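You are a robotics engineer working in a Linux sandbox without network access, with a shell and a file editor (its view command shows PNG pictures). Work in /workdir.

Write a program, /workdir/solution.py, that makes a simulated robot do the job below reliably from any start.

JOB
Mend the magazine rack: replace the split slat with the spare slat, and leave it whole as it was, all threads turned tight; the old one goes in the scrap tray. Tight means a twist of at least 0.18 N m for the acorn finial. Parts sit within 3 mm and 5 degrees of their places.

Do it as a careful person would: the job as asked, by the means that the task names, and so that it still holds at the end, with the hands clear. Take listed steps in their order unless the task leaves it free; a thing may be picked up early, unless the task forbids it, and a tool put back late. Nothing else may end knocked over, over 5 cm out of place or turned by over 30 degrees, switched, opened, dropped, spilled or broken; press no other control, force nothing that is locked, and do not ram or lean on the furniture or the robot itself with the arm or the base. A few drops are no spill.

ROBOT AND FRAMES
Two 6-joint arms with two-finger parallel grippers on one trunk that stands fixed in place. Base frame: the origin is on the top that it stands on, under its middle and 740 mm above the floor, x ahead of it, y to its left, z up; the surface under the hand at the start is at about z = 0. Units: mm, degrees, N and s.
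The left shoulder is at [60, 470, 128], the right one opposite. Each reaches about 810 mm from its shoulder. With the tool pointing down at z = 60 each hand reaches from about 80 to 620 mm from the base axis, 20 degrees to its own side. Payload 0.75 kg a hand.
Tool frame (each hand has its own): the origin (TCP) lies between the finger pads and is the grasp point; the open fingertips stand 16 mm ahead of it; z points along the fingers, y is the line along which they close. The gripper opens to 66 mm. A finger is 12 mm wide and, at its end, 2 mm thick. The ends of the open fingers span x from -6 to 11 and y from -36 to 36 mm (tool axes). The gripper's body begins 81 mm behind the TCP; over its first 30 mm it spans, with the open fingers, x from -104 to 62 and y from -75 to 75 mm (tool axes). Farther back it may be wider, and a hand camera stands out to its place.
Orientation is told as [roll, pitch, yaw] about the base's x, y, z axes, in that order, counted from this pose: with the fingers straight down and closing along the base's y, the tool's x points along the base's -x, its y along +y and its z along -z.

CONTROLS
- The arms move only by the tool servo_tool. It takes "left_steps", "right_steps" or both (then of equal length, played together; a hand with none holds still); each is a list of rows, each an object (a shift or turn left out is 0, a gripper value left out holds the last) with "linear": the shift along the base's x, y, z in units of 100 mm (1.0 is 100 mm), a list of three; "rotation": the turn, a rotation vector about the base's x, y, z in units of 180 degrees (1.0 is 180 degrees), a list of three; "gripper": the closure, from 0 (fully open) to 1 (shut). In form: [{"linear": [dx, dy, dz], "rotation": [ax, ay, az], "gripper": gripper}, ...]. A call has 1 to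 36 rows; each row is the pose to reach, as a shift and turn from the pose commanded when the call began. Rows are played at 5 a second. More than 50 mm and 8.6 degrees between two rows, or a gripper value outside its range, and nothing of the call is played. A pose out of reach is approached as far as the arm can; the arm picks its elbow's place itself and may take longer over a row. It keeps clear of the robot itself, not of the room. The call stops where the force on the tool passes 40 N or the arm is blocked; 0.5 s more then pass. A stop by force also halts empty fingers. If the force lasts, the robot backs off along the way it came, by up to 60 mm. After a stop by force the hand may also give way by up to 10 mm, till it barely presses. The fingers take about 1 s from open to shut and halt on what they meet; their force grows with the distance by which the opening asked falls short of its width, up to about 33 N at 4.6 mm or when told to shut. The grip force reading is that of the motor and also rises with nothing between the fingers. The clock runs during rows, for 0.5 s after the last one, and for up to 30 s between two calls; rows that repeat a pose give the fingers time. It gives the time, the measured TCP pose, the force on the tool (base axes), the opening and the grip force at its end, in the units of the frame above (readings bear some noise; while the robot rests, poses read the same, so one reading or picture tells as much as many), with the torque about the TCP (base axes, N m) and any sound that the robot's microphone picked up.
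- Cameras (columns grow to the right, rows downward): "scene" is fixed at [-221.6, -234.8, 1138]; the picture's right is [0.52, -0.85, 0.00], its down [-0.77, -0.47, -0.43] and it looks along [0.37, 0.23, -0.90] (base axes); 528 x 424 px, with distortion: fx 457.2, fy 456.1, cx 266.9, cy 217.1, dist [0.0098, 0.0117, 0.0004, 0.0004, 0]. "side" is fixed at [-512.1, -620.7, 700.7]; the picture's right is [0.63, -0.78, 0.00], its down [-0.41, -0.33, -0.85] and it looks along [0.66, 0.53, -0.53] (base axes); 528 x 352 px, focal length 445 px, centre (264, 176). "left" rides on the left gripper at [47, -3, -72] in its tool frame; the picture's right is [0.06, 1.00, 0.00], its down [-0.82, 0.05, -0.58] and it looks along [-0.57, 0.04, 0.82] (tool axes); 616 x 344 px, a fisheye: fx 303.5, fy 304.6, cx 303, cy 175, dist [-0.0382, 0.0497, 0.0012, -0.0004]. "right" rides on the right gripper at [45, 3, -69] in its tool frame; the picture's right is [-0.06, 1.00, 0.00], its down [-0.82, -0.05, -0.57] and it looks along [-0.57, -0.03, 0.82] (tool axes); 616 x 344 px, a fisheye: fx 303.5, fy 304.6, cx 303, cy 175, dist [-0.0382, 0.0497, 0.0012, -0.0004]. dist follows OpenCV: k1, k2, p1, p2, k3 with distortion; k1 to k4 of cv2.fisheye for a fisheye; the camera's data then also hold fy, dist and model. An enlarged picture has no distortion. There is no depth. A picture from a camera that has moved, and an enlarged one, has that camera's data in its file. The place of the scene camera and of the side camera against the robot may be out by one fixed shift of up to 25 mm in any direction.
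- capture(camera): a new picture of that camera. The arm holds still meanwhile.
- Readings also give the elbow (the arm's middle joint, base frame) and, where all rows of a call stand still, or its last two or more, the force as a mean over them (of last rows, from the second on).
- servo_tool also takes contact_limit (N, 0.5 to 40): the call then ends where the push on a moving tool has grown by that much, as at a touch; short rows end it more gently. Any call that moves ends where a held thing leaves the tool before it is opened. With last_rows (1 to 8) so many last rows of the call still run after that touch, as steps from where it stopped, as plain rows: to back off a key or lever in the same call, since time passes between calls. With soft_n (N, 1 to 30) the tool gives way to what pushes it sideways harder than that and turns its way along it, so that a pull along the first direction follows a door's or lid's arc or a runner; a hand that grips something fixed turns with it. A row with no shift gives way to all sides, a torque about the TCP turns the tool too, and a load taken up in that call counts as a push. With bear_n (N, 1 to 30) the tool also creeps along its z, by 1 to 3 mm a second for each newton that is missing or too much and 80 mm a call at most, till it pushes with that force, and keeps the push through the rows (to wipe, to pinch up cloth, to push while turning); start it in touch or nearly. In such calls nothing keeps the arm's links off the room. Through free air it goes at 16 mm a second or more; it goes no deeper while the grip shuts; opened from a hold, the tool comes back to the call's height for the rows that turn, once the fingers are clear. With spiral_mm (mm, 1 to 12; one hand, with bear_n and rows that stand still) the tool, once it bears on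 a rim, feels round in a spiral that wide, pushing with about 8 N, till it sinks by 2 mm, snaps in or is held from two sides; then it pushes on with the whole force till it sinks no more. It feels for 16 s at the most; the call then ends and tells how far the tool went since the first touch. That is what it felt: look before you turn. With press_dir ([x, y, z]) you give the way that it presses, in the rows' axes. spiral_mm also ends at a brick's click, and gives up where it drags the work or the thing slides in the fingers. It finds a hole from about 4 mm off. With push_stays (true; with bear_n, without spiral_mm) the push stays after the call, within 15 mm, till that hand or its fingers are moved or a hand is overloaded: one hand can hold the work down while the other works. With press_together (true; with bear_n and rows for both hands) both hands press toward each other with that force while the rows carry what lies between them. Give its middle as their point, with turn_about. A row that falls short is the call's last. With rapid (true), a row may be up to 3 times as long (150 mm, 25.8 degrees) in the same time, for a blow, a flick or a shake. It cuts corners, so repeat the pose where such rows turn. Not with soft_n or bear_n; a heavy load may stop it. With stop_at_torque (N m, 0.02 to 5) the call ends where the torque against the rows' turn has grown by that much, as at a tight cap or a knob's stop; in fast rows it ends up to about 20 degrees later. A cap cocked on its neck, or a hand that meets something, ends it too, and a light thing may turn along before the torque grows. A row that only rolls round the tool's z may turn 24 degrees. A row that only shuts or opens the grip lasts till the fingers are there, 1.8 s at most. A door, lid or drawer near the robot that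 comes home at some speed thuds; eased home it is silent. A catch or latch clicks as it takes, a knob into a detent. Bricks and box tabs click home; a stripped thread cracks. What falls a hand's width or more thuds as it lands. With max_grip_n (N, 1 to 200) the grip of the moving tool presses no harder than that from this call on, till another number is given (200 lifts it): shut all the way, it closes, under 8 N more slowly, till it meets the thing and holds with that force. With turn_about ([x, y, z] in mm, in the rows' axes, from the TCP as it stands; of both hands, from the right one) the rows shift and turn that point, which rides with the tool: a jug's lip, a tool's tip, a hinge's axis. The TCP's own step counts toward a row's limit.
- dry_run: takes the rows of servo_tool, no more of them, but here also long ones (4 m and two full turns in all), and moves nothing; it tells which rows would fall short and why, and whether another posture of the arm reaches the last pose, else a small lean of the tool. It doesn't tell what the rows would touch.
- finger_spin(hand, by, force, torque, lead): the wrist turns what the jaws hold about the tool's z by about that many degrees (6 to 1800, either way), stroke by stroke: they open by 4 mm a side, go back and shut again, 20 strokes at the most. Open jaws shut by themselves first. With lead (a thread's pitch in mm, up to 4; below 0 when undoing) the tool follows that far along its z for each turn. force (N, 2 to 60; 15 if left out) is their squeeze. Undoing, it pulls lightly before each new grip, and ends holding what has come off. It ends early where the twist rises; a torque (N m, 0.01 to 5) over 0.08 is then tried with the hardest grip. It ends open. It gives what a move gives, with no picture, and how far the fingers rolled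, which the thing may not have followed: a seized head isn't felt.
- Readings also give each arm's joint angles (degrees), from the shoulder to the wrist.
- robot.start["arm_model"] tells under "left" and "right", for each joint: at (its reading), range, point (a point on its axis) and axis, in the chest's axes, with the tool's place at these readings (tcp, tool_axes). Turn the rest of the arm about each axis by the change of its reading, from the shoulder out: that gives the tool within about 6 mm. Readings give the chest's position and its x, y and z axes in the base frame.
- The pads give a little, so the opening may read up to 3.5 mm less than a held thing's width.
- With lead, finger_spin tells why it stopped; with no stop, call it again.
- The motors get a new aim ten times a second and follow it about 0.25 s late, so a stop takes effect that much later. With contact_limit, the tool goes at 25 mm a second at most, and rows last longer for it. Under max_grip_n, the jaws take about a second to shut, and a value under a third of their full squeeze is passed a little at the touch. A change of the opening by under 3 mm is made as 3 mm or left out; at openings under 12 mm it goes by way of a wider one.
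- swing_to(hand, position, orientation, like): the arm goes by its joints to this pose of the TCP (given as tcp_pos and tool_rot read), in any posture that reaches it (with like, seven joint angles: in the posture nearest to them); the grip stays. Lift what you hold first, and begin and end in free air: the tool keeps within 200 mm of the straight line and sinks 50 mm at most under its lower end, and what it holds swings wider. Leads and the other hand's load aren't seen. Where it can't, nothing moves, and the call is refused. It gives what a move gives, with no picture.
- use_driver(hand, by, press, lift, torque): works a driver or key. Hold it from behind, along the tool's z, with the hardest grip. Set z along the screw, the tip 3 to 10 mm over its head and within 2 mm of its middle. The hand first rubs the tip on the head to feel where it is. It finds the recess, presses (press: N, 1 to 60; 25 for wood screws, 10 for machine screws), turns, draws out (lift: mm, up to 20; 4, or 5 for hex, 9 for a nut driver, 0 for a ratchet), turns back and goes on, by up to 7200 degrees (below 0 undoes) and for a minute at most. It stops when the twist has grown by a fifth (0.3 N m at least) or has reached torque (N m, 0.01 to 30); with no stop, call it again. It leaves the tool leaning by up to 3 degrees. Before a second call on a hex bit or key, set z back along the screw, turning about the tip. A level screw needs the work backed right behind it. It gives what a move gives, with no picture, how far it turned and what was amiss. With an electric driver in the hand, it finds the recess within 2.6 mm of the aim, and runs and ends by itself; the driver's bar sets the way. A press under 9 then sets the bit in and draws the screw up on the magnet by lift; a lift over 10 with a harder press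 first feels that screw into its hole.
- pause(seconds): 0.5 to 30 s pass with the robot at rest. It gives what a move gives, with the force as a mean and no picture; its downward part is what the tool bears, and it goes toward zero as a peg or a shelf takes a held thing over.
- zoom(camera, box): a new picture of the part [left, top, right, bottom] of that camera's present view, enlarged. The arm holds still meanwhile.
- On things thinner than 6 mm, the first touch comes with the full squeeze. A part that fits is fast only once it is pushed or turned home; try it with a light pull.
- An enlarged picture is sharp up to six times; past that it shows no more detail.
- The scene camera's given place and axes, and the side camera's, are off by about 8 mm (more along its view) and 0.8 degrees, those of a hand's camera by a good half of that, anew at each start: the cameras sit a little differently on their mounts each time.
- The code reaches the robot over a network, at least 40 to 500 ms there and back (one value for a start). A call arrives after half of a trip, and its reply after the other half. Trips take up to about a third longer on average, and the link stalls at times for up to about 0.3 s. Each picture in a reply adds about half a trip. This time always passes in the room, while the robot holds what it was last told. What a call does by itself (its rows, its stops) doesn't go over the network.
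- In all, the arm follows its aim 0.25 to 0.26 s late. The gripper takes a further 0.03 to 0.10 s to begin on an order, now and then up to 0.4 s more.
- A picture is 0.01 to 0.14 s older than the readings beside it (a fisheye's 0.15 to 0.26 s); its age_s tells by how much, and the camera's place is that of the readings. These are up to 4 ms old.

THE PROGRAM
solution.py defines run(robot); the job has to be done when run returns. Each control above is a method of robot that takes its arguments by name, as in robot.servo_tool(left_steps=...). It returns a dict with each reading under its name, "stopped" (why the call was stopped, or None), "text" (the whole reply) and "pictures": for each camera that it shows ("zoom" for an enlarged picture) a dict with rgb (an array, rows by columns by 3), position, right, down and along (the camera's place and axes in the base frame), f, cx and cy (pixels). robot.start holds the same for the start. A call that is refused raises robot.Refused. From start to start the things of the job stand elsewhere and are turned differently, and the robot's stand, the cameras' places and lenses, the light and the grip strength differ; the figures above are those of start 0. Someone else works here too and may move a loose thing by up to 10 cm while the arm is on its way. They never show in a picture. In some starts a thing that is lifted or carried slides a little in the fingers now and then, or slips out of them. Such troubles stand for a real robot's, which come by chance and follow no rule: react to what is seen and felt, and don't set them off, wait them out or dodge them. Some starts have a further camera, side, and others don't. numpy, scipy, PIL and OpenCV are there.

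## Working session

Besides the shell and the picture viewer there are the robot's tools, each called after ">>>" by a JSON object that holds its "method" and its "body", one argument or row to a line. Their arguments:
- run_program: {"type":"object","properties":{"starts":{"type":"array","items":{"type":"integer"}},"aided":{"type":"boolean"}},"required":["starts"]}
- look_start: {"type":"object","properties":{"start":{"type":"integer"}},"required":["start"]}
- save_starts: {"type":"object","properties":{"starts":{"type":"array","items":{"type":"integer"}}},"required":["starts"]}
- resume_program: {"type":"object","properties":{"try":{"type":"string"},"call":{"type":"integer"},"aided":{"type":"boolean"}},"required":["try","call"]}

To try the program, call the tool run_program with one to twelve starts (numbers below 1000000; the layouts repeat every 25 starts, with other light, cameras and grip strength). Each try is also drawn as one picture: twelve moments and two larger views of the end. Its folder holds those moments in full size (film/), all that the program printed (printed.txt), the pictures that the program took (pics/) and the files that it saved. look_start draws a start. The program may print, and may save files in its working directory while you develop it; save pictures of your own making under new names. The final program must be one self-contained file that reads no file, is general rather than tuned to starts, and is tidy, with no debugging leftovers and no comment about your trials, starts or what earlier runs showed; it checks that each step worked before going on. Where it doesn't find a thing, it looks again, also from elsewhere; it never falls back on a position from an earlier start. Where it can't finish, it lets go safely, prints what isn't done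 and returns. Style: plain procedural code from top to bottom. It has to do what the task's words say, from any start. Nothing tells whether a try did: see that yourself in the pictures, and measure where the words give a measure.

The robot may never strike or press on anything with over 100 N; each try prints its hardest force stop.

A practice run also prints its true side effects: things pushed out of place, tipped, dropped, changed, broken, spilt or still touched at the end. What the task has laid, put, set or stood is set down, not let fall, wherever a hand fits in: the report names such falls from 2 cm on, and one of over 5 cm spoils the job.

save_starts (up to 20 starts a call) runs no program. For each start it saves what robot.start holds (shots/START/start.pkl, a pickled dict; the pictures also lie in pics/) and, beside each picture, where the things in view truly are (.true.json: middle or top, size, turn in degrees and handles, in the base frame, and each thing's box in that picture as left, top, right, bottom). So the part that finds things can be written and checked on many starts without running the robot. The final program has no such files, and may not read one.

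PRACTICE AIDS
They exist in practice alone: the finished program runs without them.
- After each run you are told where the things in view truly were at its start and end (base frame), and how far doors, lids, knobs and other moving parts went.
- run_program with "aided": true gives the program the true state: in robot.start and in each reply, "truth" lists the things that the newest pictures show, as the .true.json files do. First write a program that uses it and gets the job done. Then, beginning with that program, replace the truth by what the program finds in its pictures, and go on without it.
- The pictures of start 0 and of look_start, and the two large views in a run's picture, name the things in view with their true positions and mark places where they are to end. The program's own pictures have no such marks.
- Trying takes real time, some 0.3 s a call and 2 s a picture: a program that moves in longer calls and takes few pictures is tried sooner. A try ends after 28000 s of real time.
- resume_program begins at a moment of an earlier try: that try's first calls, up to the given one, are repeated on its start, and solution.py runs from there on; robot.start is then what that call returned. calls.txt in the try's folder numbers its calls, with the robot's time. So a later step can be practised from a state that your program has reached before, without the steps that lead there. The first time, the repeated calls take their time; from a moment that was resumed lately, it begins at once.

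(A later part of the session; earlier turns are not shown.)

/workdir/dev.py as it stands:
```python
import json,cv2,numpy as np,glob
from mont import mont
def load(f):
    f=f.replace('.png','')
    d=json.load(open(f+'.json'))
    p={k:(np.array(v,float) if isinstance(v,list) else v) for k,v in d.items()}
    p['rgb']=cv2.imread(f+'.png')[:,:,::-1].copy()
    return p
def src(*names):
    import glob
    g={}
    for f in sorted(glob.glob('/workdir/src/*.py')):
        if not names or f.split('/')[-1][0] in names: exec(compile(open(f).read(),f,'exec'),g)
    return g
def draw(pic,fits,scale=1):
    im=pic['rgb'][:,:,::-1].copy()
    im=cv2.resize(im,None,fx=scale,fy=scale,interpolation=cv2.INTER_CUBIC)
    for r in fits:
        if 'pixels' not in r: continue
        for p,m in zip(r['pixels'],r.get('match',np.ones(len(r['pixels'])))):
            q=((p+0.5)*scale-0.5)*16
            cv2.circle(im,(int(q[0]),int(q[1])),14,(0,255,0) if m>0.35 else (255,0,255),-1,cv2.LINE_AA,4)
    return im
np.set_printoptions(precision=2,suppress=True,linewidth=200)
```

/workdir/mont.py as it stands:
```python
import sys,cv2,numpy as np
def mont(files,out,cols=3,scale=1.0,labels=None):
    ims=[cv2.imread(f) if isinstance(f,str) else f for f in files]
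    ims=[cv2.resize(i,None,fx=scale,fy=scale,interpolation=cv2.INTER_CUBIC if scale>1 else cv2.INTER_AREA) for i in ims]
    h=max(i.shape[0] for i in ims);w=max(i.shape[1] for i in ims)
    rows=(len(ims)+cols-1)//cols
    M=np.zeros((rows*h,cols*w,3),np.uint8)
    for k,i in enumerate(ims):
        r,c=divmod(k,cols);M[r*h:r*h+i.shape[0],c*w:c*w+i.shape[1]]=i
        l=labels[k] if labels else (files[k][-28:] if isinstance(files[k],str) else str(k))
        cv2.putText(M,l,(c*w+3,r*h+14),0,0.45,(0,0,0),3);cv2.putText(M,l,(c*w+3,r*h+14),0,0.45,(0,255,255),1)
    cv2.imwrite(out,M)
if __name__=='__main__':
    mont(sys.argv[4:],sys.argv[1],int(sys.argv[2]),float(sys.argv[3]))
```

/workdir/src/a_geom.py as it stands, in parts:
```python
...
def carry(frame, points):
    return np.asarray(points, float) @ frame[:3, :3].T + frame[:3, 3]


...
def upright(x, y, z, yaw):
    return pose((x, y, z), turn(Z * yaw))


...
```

View /workdir/v/a.png

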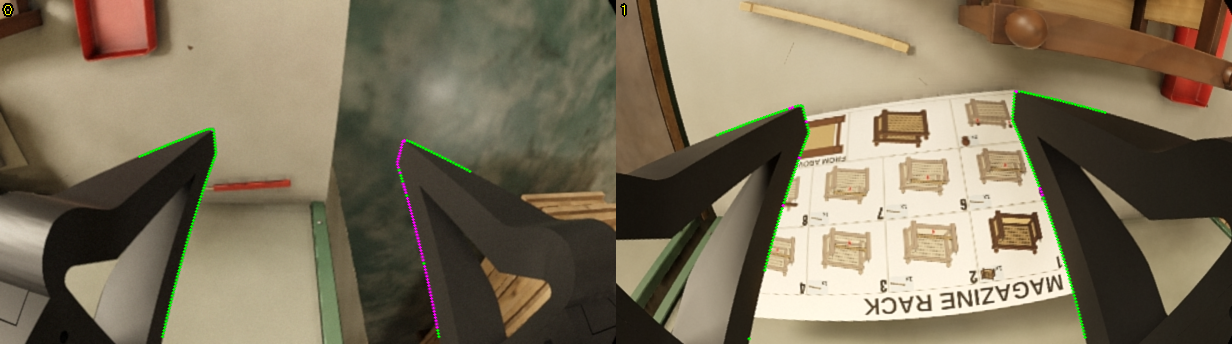

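```bash
cd /workdir
cat > t9.py <<'E'
from dev import *
globals().update(src('a'))
im=np.full((5*250,5*330,3),255,np.uint8)
for s in range(25):
    th={}
    for f in glob.glob(f'shots/{s}/pics/*.true.json'):
        for t in json.load(open(f))['things']: th[t['name']]=t
    r,c=divmod(s,5)
    def P(p): return (int(c*330+150-p[1]/4),int(r*250+200-p[0]/4))
    def rect(ctr,size,yaw,col):
        pts=[carry(upright(ctr[0],ctr[1],0,yaw),(a*size[0]/2,b*size[1]/2,0)) for a,b in((1,1),(1,-1),(-1,-1),(-1,1))]
        cv2.polylines(im,[np.array([P(p) for p in pts])],True,col,1,cv2.LINE_AA);return pts
    rk=th['magazine rack']['centre']
    rect(rk,(312,154),-90,(0,80,160));rect((165+62,rk[1]+72),(312,156),-90,(0,200,0))
    rect((rk[0]-11,rk[1]+310),(120,310),-90,(0,0,255))
    for n in('leaflet','spare slat'):
        pts=rect(th[n]['centre'],th[n]['size'],th[n]['yaw'],(0,0,0))
        if n=='leaflet': print(s,rk[:2],pts[2][:2].round(),pts[3][:2].round(),end=' | ')
    print()
    for y in(-470,470): cv2.circle(im,P((60,y)),25,(100,100,100),1)
    cv2.circle(im,P((0,0)),10,(100,100,100),1);cv2.putText(im,str(s),(c*330+5,r*250+40),0,0.6,(0,0,0),1)
cv2.imwrite('v/a.png',im)
E
python3 t9.py | paste - - 
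```

```text
0 [141.0, -50.0] [ 393. -162.] [ 580. -212.] | 	1 [141.0, -50.0] [ 327. -164.] [ 519. -144.] | 
2 [141.0, -50.0] [ 376. -124.] [ 569. -128.] | 	3 [141.0, -50.0] [376. -97.] [ 569. -110.] | 
4 [141.0, -100.0] [ 390. -144.] [ 582. -154.] | 	5 [191.0, -100.0] [ 359. -149.] [ 550. -123.] | 
6 [141.0, -50.0] [ 341. -243.] [ 533. -223.] | 	7 [191.0, -50.0] [ 361. -147.] [ 551. -110.] | 
8 [191.0, -50.0] [ 420. -245.] [ 613. -241.] | 	9 [191.0, -100.0] [ 433. -252.] [ 624. -286.] | 
10 [191.0, -100.0] [ 342. -150.] [ 534. -170.] | 	11 [191.0, -100.0] [ 339. -299.] [ 531. -309.] | 
12 [141.0, -100.0] [ 340. -218.] [ 532. -238.] | 	13 [191.0, -100.0] [ 438. -291.] [ 630. -301.] | 
14 [141.0, -50.0] [ 391. -182.] [ 582. -216.] | 	15 [191.0, -100.0] [ 367. -229.] [ 559. -219.] | 
16 [141.0, -50.0] [ 259. -228.] [ 452. -234.] | 	17 [141.0, -50.0] [ 313. -111.] [504. -77.] | 
18 [141.0, -50.0] [ 375. -198.] [ 568. -194.] | 	19 [191.0, -50.0] [ 418. -211.] [ 611. -217.] | 
20 [191.0, -100.0] [ 408. -221.] [ 600. -238.] | 	21 [141.0, -50.0] [ 249. -142.] [ 439. -105.] | 
22 [191.0, -100.0] [ 409. -293.] [ 602. -280.] | 	23 [191.0, -100.0] [ 377. -236.] [ 570. -240.] | 
24 [191.0, -50.0] [ 407. -230.] [ 600. -226.] | 	
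```

View /workdir/v/a.png

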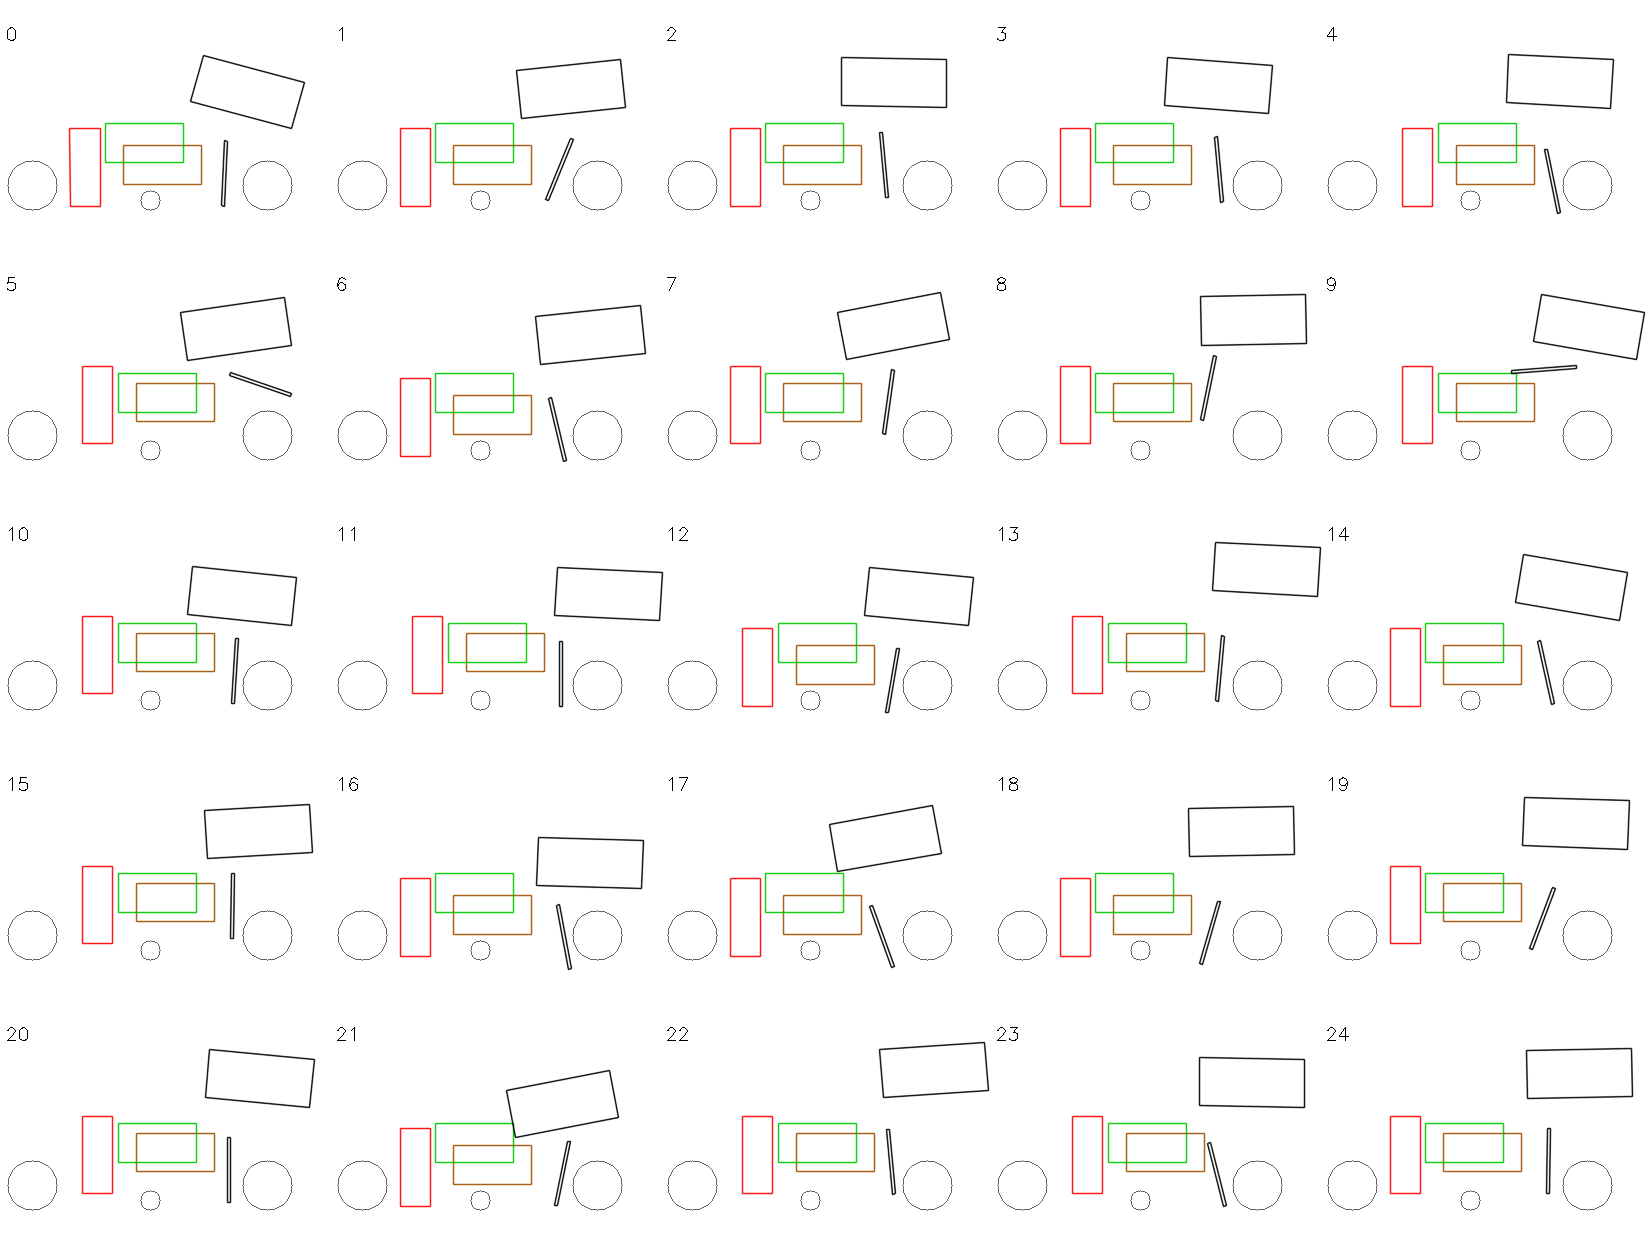

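```bash
cd /workdir && ls && cat src/a_geom.py src/b_fit.py src/c_things.py
```

```text
__pycache__
ba.py
cal.pkl
dev.py
lib0.py
mont.py
pics
runs
shots
solution.py
src
start0
summ.py
t1.py
t2.py
t3.py
t4.py
t5.py
t6.py
t7.py
t8.py
t9.py
v
import cv2
import numpy as np
from scipy.ndimage import gaussian_filter1d
from scipy.optimize import least_squares
from scipy.spatial import ConvexHull
from scipy.spatial.transform import Rotation

# ---------------------------------------------------------------- poses (4 x 4, mm and degrees)

X, Y, Z = np.eye(3)
FINGERS_DOWN = np.diag([-1.0, 1.0, -1.0])


def turn(vector):
    return Rotation.from_rotvec(np.asarray(vector, float), degrees=True).as_matrix()


def turn_of(matrix):
    return Rotation.from_matrix(matrix[:3, :3]).as_rotvec(degrees=True)


def pose(place=(0, 0, 0), axes=None):
    result = np.eye(4)
    result[:3, 3] = place
    if axes is not None:
        result[:3, :3] = axes
    return result


def shift(x=0.0, y=0.0, z=0.0):
    return pose((x, y, z))


def spin(vector, about=(0, 0, 0)):
    axes = turn(vector)
    return pose(about - axes @ np.asarray(about, float), axes)


def inverse(frame):
    return pose(-frame[:3, :3].T @ frame[:3, 3], frame[:3, :3].T)


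def carry(frame, points):
    return np.asarray(points, float) @ frame[:3, :3].T + frame[:3, 3]


def nudged(frame, step):
    """The frame shifted by step[:3] and turned by step[3:], in its own axes."""
    return frame @ pose(step[:3], turn(step[3:]))


def offset(frame, other):
    """The step that nudges frame into other."""
    between = inverse(frame) @ other
    return np.r_[between[:3, 3], turn_of(between)]


def heading(frame):
    return np.degrees(np.arctan2(frame[1, 0], frame[0, 0]))


def upright(x, y, z, yaw):
    return pose((x, y, z), turn(Z * yaw))


def unit(vectors):
    return vectors / np.maximum(np.linalg.norm(vectors, axis=-1, keepdims=True), 1e-9)


def wrapped(angle, period=360.0):
    return (angle + period / 2) % period - period / 2


# ---------------------------------------------------------------- cameras

def stated_pose(picture):
    axes = np.column_stack([picture["right"], picture["down"], picture["along"]])
    return pose(picture["position"], Rotation.from_matrix(axes).as_matrix())


def project(picture, points):
    """Pixels of points that are given in the camera's axes."""
    x, y, z = np.moveaxis(np.asarray(points, float), -1, 0)
    k = picture.get("dist", np.zeros(5))
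    if picture.get("model") == "fisheye":
        radius = np.maximum(np.hypot(x, y), 1e-9)
        a = np.minimum(np.arctan2(radius, z), 1.6)
        scale = a * (1 + k[0] * a ** 2 + k[1] * a ** 4 + k[2] * a ** 6 + k[3] * a ** 8) / radius
        u, v = x * scale, y * scale
    else:
        x, y = np.clip(np.array([x, y]) / np.maximum(z, 1e-3), -3, 3)
        r2 = x * x + y * y
        scale = 1 + k[0] * r2 + k[1] * r2 ** 2
        u = x * scale + 2 * k[2] * x * y + k[3] * (r2 + 2 * x * x)
        v = y * scale + k[2] * (r2 + 2 * y * y) + 2 * k[3] * x * y
    f = picture["f"]
    return np.stack([f * u + picture["cx"] - 0.5, picture.get("fy", f) * v + picture["cy"] - 0.5], -1)


def inside(picture, pixels, margin=0):
    rows, columns = picture["rgb"].shape[:2]
    return np.all((pixels >= margin) & (pixels <= np.array([columns, rows]) - 1 - margin), axis=-1)


def sample(image, pixels):
    flat = np.asarray(pixels, np.float32).reshape(-1, 2)
    grid = np.resize(flat, (len(flat) // 512 + 1, 512, 2))
    values = cv2.remap(image, grid, None, cv2.INTER_LINEAR, borderMode=cv2.BORDER_REPLICATE)
    return values.reshape((-1,) + image.shape[2:])[:len(flat)].reshape(pixels.shape[:-1] + image.shape[2:])


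def shades(picture):
    """Brightness, redness and yellowness, on a scale that the light's strength does not change."""
    if "shades" not in picture:
        r, g, b = np.moveaxis(np.log(picture["rgb"].astype(np.float32) + 14), -1, 0)
        picture["shades"] = np.dstack([0.3 * r + 0.5 * g + 0.2 * b, r - g, g - b])
    return picture["shades"]


# ---------------------------------------------------------------- convex solids and their outlines

AIR, WALNUT, ASH, STEEL, RED, ROBOT = range(6)


def solid(corners, stuff, bevel=0.0):
    corners = np.asarray(corners, float)
    hull = ConvexHull(corners)
    planes, face = np.unique(hull.equations.round(4) + 0.0, axis=0, return_inverse=True)
    ends, faces = [], []
    for facet, neighbours in enumerate(hull.neighbors):
        for k, other in enumerate(neighbours):
            if face[facet] < face[other]:
                ends.append(corners[np.delete(hull.simplices[facet], k)])
                faces.append((face[facet], face[other]))
    return {"planes": planes, "ends": np.array(ends), "faces": np.array(faces), "stuff": stuff, "bevel": bevel}


def block(xs, ys, zs, stuff, bevel=0.0):
    return solid([(x, y, z) for x in xs for y in ys for z in zs], stuff, bevel)


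def lathed(profile, stuff, sides=20):
    angles = np.arange(sides) * 2 * np.pi / sides
    return solid([(r * np.cos(a), r * np.sin(a), z) for r, z in profile for a in angles], stuff)


def placed(solids, frame):
    result = []
    for part in solids:
        planes = part["planes"] @ inverse(frame)
        result.append(dict(part, planes=planes, ends=carry(frame, part["ends"])))
    return result


def cast(solids, rays):
    """Distance, stuff and face normal of what each ray from the origin meets first."""
    distance = np.full(len(rays), 1e6)
    stuff = np.full(len(rays), AIR)
    normal = np.zeros((len(rays), 3))
    for part in solids:
        planes = part["planes"]
        rate = rays @ planes[:, :3].T
        reach = -planes[:, 3] / np.where(np.abs(rate) < 1e-9, 1e-9, rate)
        entries = np.where(rate < -1e-9, reach, -1e9)
        entry = entries.max(1)
        hit = (entry < np.where(rate >= -1e-9, reach, 1e9).min(1)) & (entry > 0) & (entry < distance)
        distance[hit], stuff[hit] = entry[hit], part["stuff"]
        normal[hit] = planes[entries[hit].argmax(1), :3]
    return distance, stuff, normal


def outline(picture, solids, others, spacing):
    """Points on the edges of solids (camera's axes) that should show, and the stuff on each side."""
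    points, tangents, owners = [], [], []
    for number, part in enumerate(solids):
        facing = part["planes"][part["faces"], 3] > 0
        normals = part["planes"][part["faces"], :3]
        sharp = np.sum(normals[:, 0] * normals[:, 1], 1) < 0.6
        rim = facing[:, 0] != facing[:, 1]
        keep = rim | (facing[:, 0] & sharp)
        start, span = part["ends"][keep, 0], np.diff(part["ends"][keep], axis=1)[:, 0]
        angle = np.linalg.norm(unit(start + span) - unit(start), axis=1)
        count = np.clip(np.round(angle * picture["f"] / spacing), 1, 150).astype(int)
        edge = np.repeat(np.arange(len(count)), count)
        share = (np.arange(len(edge)) - np.repeat(np.cumsum(count) - count, count) + 0.5) / count[edge]
        near, far = (np.linalg.norm(p, axis=1)[edge] for p in (start, start + span))
        share = share * near / (share * near + (1 - share) * far)
        point, tangent = start[edge] + span[edge] * share[:, None], unit(span)[edge]
        both = normals[keep].sum(1)[edge]
        outward = unit(np.cross(point, tangent))
        outward *= np.sign(np.sum(outward * both, 1))[:, None]
        rounding = np.where(rim[keep][edge, None], outward, unit(both)) - both
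        points.append(point + part["bevel"] * rounding)
        tangents.append(tangent)
        owners.append(np.column_stack([point, np.full(len(edge), number)]))
    points, tangents, owners = np.vstack(points), np.vstack(tangents), np.vstack(owners)
    keep = inside(picture, project(picture, points), 4) & (points[:, 2] > 15)
    points, tangents, owners = points[keep], tangents[keep], owners[keep]
    corners = owners[:, :3]
    depth = np.linalg.norm(corners, axis=1)
    across = unit(np.cross(corners, tangents))
    gap = across * (depth * 1.2 / picture["f"])[:, None]
    scene = solids + others
    seen = cast(scene, unit(corners))[0] > depth - 0.6
    (d0, s0, n0), (d1, s1, n1) = (cast(scene, unit(corners + sign * gap)) for sign in (-1, 1))
    flush = (s0 == s1) & (np.sum(n0 * n1, 1) > 0.9)
    fingers = np.array([part["stuff"] == ROBOT for part in solids])[owners[:, 3].astype(int)]
    keep = seen & ~flush & np.where(fingers, s0 != s1, (s0 != ROBOT) & (s1 != ROBOT)) & (np.minimum(d0, d1) < depth + 30)
    return {"points": points[keep], "tangents": tangents[keep], "across": across[keep],
            "before": s0[keep], "behind": s1[keep], "owner": owners[keep, 3].astype(int)}


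# ---------------------------------------------------------------- fitting outlines to a picture

# Typical brightness, redness and yellowness of each stuff, against the bench.
LOOKS = np.array([[0, 0, 0], [-0.7, 0.35, 0.15], [0.0, 0.12, 0.35], [0, 0, -0.1], [-0.5, 1.0, -0.05], [-1.2, 0, -0.1]])
CHANNEL_WEIGHT = np.array([1.0, 2.5, 2.0])


def edge_evidence(picture, edges, reach):
    """Looks across each expected edge; gives its pixel, its normal, and the places and strengths of steps."""
    points = edges["points"]
    pixels = project(picture, points)
    along = unit(project(picture, points + 0.2 * edges["tangents"]) - pixels)
    normal = along[:, ::-1] * [1, -1]
    normal *= np.sign(np.sum(normal * (project(picture, points + 0.2 * edges["across"]) - pixels), 1))[:, None]
    steps = np.arange(-reach - 3, reach + 4)
    line = pixels[:, None] + steps[:, None] * normal[:, None]
    rows = np.array([sample(shades(picture), line + k * along[:, None]) for k in (-2, 0, 2)]) * CHANNEL_WEIGHT
    slope = gaussian_filter1d(rows.mean(0), 0.9, axis=1, order=1)
    size = np.linalg.norm(slope, axis=2)
    askew = np.linalg.norm(gaussian_filter1d(rows[2] - rows[0], 0.9, axis=1), axis=2) / 4
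    expected = unit((LOOKS[edges["behind"]] - LOOKS[edges["before"]]) * CHANNEL_WEIGHT)
    agreement = np.einsum("nsc,nc->ns", unit(slope), expected)
    trust = np.where((edges["before"] == edges["behind"])[:, None], 0.35, np.clip(0.55 + 0.6 * agreement, 0.15, 1))
    strength = trust * size ** 2 / (size ** 2 + 0.05 ** 2) * np.exp(-(askew / (0.4 * size + 1e-6)) ** 2)
    left, middle, right = size[:, 2:-4], size[:, 3:-3], size[:, 4:-2]
    peak = (middle >= left) & (middle > right) & inside(picture, line[:, 3:-3], 2)
    place = steps[3:-3] + 0.5 * (left - right) / np.minimum(left - 2 * middle + right, -1e-6)
    strength = np.where(peak, strength[:, 3:-3], 0)
    best = np.argsort(-strength, axis=1)[:, :2 + reach // 3]
    return pixels, normal, np.take_along_axis(place, best, 1), np.take_along_axis(strength, best, 1)


def support(moves, places, strengths, blur):
    """How well edges that are moved by so many pixels meet a step, and the steps that they meet."""
    match = strengths * np.exp(-0.5 * ((places - moves[..., None]) / blur) ** 2)
    best = match.argmax(-1)[..., None]
    return np.take_along_axis(match, best, -1)[..., 0], np.take_along_axis(np.broadcast_to(places, match.shape), best, -1)[..., 0]


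def settle(slopes, places, strengths, guesses, centre, blurs, worth):
    """Climbs from each guess to the nearest best fit; gives the best of them and its information."""
    for blur in blurs:
        weight, target = support(guesses @ slopes.T, places, strengths, blur)
        weight = weight * worth / blur ** 2
        information = np.einsum("gn,ni,nj->gij", weight, slopes, slopes, optimize=True) + np.eye(len(centre))
        guesses = np.linalg.solve(information, ((weight * target) @ slopes + centre)[..., None])[..., 0]
    scores = support(guesses @ slopes.T, places, strengths, blurs[-1])[0].sum(1) * worth
    best = np.argmax(scores - 0.5 * np.sum((guesses - centre) ** 2, 1))
    return guesses[best], information[best]


def fit(picture, solids, guess, freedom, others=(), spacing=6.0, worth=0.25):
    """Fits the pose of solids in the camera's axes.

    The columns of freedom are the steps (see nudged) by which the guess may well be wrong.
    Gives the pose, the share of the outline that was found, and the covariance of the step."""
    random = np.random.default_rng(0)
    state = np.zeros(freedom.shape[1])
    spread = np.eye(len(state))
    result = {"pose": guess, "share": 0.0, "count": 0, "cover": freedom @ freedom.T}
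    for stage in range(5):
        frame = nudged(guess, freedom @ state)
        edges = outline(picture, placed(solids, frame), list(others), spacing)
        if len(edges["points"]) < 8:
            return result
        own = carry(inverse(frame), edges["points"])
        flow = np.stack([project(picture, carry(nudged(guess, freedom @ (state + step)), own))
                         for step in 0.01 * np.eye(len(state))], -1)
        flow = (flow - project(picture, edges["points"])[..., None]) / 0.01
        doubt = np.percentile(np.linalg.norm(flow @ spread, axis=(1, 2)), 70)
        reach = int(np.clip(2.5 * doubt + 2, 4, 60))
        pixels, normal, places, strengths = edge_evidence(picture, edges, reach)
        slopes = np.einsum("nc,nck->nk", normal, flow)
        guesses = np.zeros((1, len(state)))
        if doubt > 1.5:
            trials = np.vstack([guesses, random.normal(size=(2500, len(state))) @ spread.T])
            few = random.permutation(len(slopes))[:250]
            grid = np.arange(-reach, reach + 1.0)
            blur = max(1.5, doubt / 6)
            table = support(np.repeat(grid[:, None], len(few), 1), places[few], strengths[few], blur)[0]
            index = np.clip(np.round(trials @ slopes[few].T).astype(int) + reach, 0, 2 * reach)
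            rank = np.argsort(-table[index, np.arange(len(few))].sum(1))
            guesses = np.vstack([guesses, trials[rank[:24]]])
        blurs = np.geomspace(max(1.2, doubt / 5), 0.8, 12)
        step, information = settle(slopes, places, strengths, guesses, -state, blurs, worth)
        state = state + step
        spread = spread * min(0.35, 4 / max(doubt, 1e-3))
        if doubt <= 1.5 and np.abs(slopes @ step).max() < 1.5:
            break
    match = support(slopes @ step, places, strengths, 0.9)[0]
    ideal = np.where(edges["before"] == edges["behind"], 0.35, 1.0)
    return {"pose": nudged(guess, freedom @ state), "share": match.sum() / ideal.sum(), "count": match.sum(),
            "cover": freedom @ np.linalg.inv(information) @ freedom.T,
            "edges": edges, "pixels": pixels + normal * (slopes @ step)[:, None], "match": match / ideal,
            "miss": support(slopes @ step, places, strengths, 2.0)[1] - slopes @ step, "normal": normal}


def freedom_about(frame, pivot, shifts, turns):
    """Steps of frame for shifts along, and turns about, the axes of pivot (both in the same axes)."""
    steps = np.diag(np.r_[np.broadcast_to(shifts, 3), np.broadcast_to(turns, 3)].astype(float))
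    steps = steps[np.diag(steps) > 0]
    between = inverse(pivot) @ frame
    return np.column_stack([offset(frame, nudged(pivot, 0.01 * step) @ between) / 0.01 for step in steps])


# ---------------------------------------------------------------- the shapes of the things

def finger_solids(opening):
    """The two blades of a gripper in its tool frame, then the bulges and roots behind them."""
    blade = [(7.7, 0, 16), (7.7, 2, 16), (-2, 0, 16), (-2, 2, 16), (15, 3.6, -20), (15, 17.5, -20),
             (-29.5, 7.7, -60), (-29.5, 25, -60), (15, 7.7, -60)]
    bulge = [(18 + 11 * np.cos(a), y, -30 + 11 * np.sin(a)) for a in np.arange(8) * np.pi / 4 for y in (5, 33)]
    root = [(x, y, z) for x in (-20, 20) for y, z in ((12, -25), (20, -25), (12, -60), (40, -60))]
    return [solid((np.array(shape) + Y * opening / 2) * [1, side, 1], ROBOT)
            for shape in (blade, bulge, root) for side in (-1, 1)]


# A slat's frame has its origin in the middle, y along it and z up; so has the rail's.
SLAT = [block((-6, 6), (-112, 112), (-9.4, 9.4), ASH, 0.6)] + [
    block((-6, 6), (side * 112, side * 130), (-12.4, 12.4), ASH, 0.6) for side in (-1, 1)]
RAIL = [block((-16, 16), (-156, 156), (-8, 8), WALNUT, 1.3)]
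# A finial's frame has its origin in the middle of its foot.
FINIAL = [lathed([(10, 0), (10, 4), (7.5, 8)], WALNUT, 16),
          lathed([(7.5, 8), (13.5, 13), (14, 18), (13, 28), (9, 34.5), (3, 38)], WALNUT, 16)]

# The rack's frame has its origin on the bench, under the middle of the side that comes apart; x points
# to the other side.
DEPTH, POST_Y, POST_TOP, RAIL_TOP, SLAT_FLOOR, SLAT_HEIGHT = 124.0, 136.0, 196.0, 212.0, 44.0, 24.85


def slat_seat(level):
    return shift(z=SLAT_FLOOR + (level + 0.5) * SLAT_HEIGHT)


def rack_solids(slats=6, rail=True, finials=(-1, 1)):
    parts = [block((7, DEPTH - 7), (-126, 126), (18, 24), ASH)]
    for x in (0, DEPTH):
        parts.append(block((x - 7, x + 7), (-122, 122), (18, 44), WALNUT, 1.3))
    for side in (-1, 1):
        y = side * POST_Y
        parts += [block((x - 14, x + 14), (y - 14, y + 14), (0, POST_TOP), WALNUT, 1.3) for x in (0, DEPTH)]
        parts += [block((14, DEPTH - 14), (y - 7, y + 7), zs, WALNUT, 1.3) for zs in ((18, 44), (156, 182))]
        parts.append(block((DEPTH / 2 - 20, DEPTH / 2 + 20), (y - 4, y + 4), (44, 156), ASH, 0.5))
        parts += placed(FINIAL, shift(DEPTH, y, RAIL_TOP))
        if side in finials:
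            parts += placed(FINIAL, shift(0, y, RAIL_TOP))
    parts += placed(RAIL, shift(DEPTH, 0, POST_TOP + 8))
    for x, count in ((0, slats), (DEPTH, 6)):
        parts.append(block((x - 6, x + 6), (-122, 122), (47, SLAT_FLOOR + count * SLAT_HEIGHT - 3), ASH, 0.6))
    if rail:
        parts += placed(RAIL, shift(z=POST_TOP + 8))
    return parts
```

```bash
cd /workdir && cat lib0.py dev.py mont.py && cat t7.py && cat solution.py
```

```text
import numpy as np, time, pickle
from scipy.spatial.transform import Rotation as Rot
R0=np.diag([-1.,1.,-1.])
def rpy2R(rpy): return Rot.from_euler('xyz',rpy,degrees=True).as_matrix()@R0
def R2rpy(R): return Rot.from_matrix(R@R0.T).as_euler('xyz',degrees=True)
def rv(R): return Rot.from_matrix(R).as_rotvec(degrees=True)
def Rv(v): return Rot.from_rotvec(v,degrees=True).as_matrix()
np.set_printoptions(precision=2,suppress=True,linewidth=200)
class Bot:
    def __init__(s,robot):
        s.r=robot; s.last=robot.start; s.cmd={}; s.log=[]
        for h in('left','right'): s.sync(h)
    def pose(s,h): return np.array(s.last[h+'_tcp_pos'],float),rpy2R(s.last[h+'_tool_rot'])
    def sync(s,h): s.cmd[h]=s.pose(h)
    def rows(s,h,p,R,step=30,ang=6,grip=None,hold=0):
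        p0,Rc=s.cmd[h]; d=np.array(p,float)-p0; w=rv(R@Rc.T)
        n=int(max(1,np.ceil(np.linalg.norm(d)/step),np.ceil(np.linalg.norm(w)/ang)))
        rows=[{'linear':list(d*k/n/100),'rotation':list(w*k/n/180)} for k in list(range(1,n+1))+[n]*hold]
        if grip is not None:
            for r in rows: r['gripper']=grip
        return rows
    def move(s,h,p=None,R=None,step=30,ang=6,grip=None,hold=0,quiet=False,**kw):
        p=s.cmd[h][0] if p is None else np.array(p,float); R=s.cmd[h][1] if R is None else R
        t=time.time()
        r=s.r.servo_tool(**{h+'_steps':s.rows(h,p,R,step,ang,grip,hold)},**kw)
        s.cmd[h]=(p,R); s.last=r
        if not quiet: s.show(h,time.time()-t)
        return r
    def show(s,h,dt=0):
        r=s.last;p,R=s.pose(h)
        print(h[0],'t',r['clock'],'cmd',s.cmd[h][0],'err',p-s.cmd[h][0],rv(R@s.cmd[h][1].T),'F',r[h+'_contact_force'],'T',r[h+'_wrist_torque'],'o',r[h+'_opening'],r[h+'_grip_force'],'st',r['stopped'],'rt %.1f'%dt,list(r['pictures']))
import json,cv2,numpy as np,glob
from mont import mont
def load(f):
    f=f.replace('.png','')
    d=json.load(open(f+'.json'))
    p={k:(np.array(v,float) if isinstance(v,list) else v) for k,v in d.items()}
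    p['rgb']=cv2.imread(f+'.png')[:,:,::-1].copy()
    return p
def src(*names):
    import glob
    g={}
    for f in sorted(glob.glob('/workdir/src/*.py')):
        if not names or f.split('/')[-1][0] in names: exec(compile(open(f).read(),f,'exec'),g)
    return g
def draw(pic,fits,scale=1):
    im=pic['rgb'][:,:,::-1].copy()
    im=cv2.resize(im,None,fx=scale,fy=scale,interpolation=cv2.INTER_CUBIC)
    for r in fits:
        if 'pixels' not in r: continue
        for p,m in zip(r['pixels'],r.get('match',np.ones(len(r['pixels'])))):
            q=((p+0.5)*scale-0.5)*16
            cv2.circle(im,(int(q[0]),int(q[1])),14,(0,255,0) if m>0.35 else (255,0,255),-1,cv2.LINE_AA,4)
    return im
np.set_printoptions(precision=2,suppress=True,linewidth=200)
import sys,cv2,numpy as np
def mont(files,out,cols=3,scale=1.0,labels=None):
    ims=[cv2.imread(f) if isinstance(f,str) else f for f in files]
    ims=[cv2.resize(i,None,fx=scale,fy=scale,interpolation=cv2.INTER_CUBIC if scale>1 else cv2.INTER_AREA) for i in ims]
    h=max(i.shape[0] for i in ims);w=max(i.shape[1] for i in ims)
    rows=(len(ims)+cols-1)//cols
    M=np.zeros((rows*h,cols*w,3),np.uint8)
    for k,i in enumerate(ims):
        r,c=divmod(k,cols);M[r*h:r*h+i.shape[0],c*w:c*w+i.shape[1]]=i
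        l=labels[k] if labels else (files[k][-28:] if isinstance(files[k],str) else str(k))
        cv2.putText(M,l,(c*w+3,r*h+14),0,0.45,(0,0,0),3);cv2.putText(M,l,(c*w+3,r*h+14),0,0.45,(0,255,255),1)
    cv2.imwrite(out,M)
if __name__=='__main__':
    mont(sys.argv[4:],sys.argv[1],int(sys.argv[2]),float(sys.argv[3]))
from dev import *
import pickle
globals().update(src('a','b','c'))
D=pickle.load(open('cal.pkl','rb'))
J=[0,1,3,4,5,6]
def chain(m,q):
    T=shift(z=128);ax=[];pt=[]
    for j in J:
        a=unit(np.array(m['axis'][j]));p=np.array(m['point'][j])
        ax.append(T[:3,:3]@a);pt.append(carry(T,p));T=T@spin(a*(q[j]-m['at'][j]),p)
    return T@pose(m['tcp'],Rotation.from_matrix(np.array(m['tool_axes']).T).as_matrix()),np.array(ax),np.array(pt)
def grav(m,q):
    T,ax,pt=chain(m,q)
    ms=[(0.8,(pt[1]+pt[2])/2,1),(0.7,(pt[2]+pt[4])/2,2),(0.9,carry(T,(-10,0,-120)),5)]
    return np.array([sum(w*np.cross(c-pt[j],-Z)@ax[j] for w,c,last in ms if j<=last) for j in range(6)])*9.81e-3
for s in(0,2,14):
  for h in('left','right'):
    d=[x for x in D if x['s']==s and x['h']==h];m=d[0]['model']
    fk=np.array([offset(chain(m,x['q'])[0],x['T']) for x in d])
    G=np.array([grav(m,x['q']) for x in d])
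    tau=[]
    for x in d:
        T,ax,pt=chain(m,x['q']);tau.append(np.sum(ax*(np.cross(T[:3,3]-pt,x['F'])/1000+x['Tq']),1))
    tau=np.array(tau)
    print(s,h)
    for mode in range(2):
        def res(p,raw=False):
            r=[]
            for x,g,t in zip(d,G,tau):
                dq=p[:6]+(mode>0)*p[12:18]*g+(mode>1)*p[18:24]*np.tanh(t/np.array([1,1,1,.1,.1,.05]));q=x['q'].copy();q[J]+=dq
                Tm=nudged(nudged(shift(*m['point'][0]),p[24:30])@inverse(shift(*m['point'][0]))@chain(m,q)[0]@inverse(chain(m,x['q'])[0])@x['T'],p[6:12])
                r.append(offset(Tm,x['Tt']))
            r=np.array(r)
            if raw: return r
            return np.r_[(r/[.3,.3,.3,.07,.07,.07]).ravel(),p/np.r_[[1,1,1,3,3,3],[5,5,5,1,1,1],[.1,.2,.3,1,1,1],[.3]*6,[5,5,5,1,1,.01]]]
        p=least_squares(res,np.zeros(30),loss='soft_l1',f_scale=2).x
        print('   ',mode,'rms',res(p,True).std(0),'off',p[:6],'mount',p[6:12],'base',p[24:],*((('sag',p[12:18]),) if mode==1 else ()),*((('bl',p[18:]),) if mode==2 else ()))
        if mode==1 and res(p,True).std(0).max()>1: print(res(p,True)[np.abs(res(p,True)).max(1)>1.5])
import sys; sys.path.insert(0,'/workdir')
from lib0 import *
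def run(robot):
    b=Bot(robot); data=[]
    def snap(h,tag,box=None):
        r=robot.capture(camera=h) if box is None else robot.zoom(camera=h,box=box)
        data.append(dict(h=h,tag=tag,pic=r['pictures'][h if box is None else 'zoom'],read={k:v for k,v in b.last.items() if k not in('pictures','text')},cmd=b.cmd[h]))
    b.move('left',[400,200,300],Rv([0,0,-60])@Rv([0,25,0])@R0,hold=2,quiet=True)
    for g in (0,0.3,0.55,0.8,1):
        b.move('left',grip=g,hold=3,quiet=True); snap('left','finger'); snap('left','fzoom',[150,80,470,344])
    b.move('left',grip=0,hold=3,quiet=True)
    rng=np.random.default_rng(1)
    for h,s in (('left',1),('right',-1)):
        b.move(h,[250,-50+s*270,340],rpy2R([0,0,-s*70]),quiet=True)
        for k in range(22):
            y=rng.uniform(60,290); x=rng.uniform(185,300); z=rng.uniform(295,340)
            yaw=-s*(90+np.degrees(np.arctan2(x-140,y+50))*rng.uniform(0.3,1)+rng.uniform(-15,15))
            pitch=rng.uniform(0,20) if y<180 else rng.uniform(-5,35)
            R=Rv([0,0,yaw])@Rv([rng.uniform(-8,8),-pitch,0])@R0
            r=b.move(h,[x,-50+s*y,z],R,hold=2,quiet=True)
            if np.linalg.norm(b.pose(h)[0]-b.cmd[h][0])>20: b.sync(h); print(r['text'][:300])
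            snap(h,'rack')
        b.move(h,[250,-50+s*330,340],rpy2R([0,0,-s*70]),quiet=True)
    pickle.dump((data,robot.start),open('data.pkl','wb'))
```

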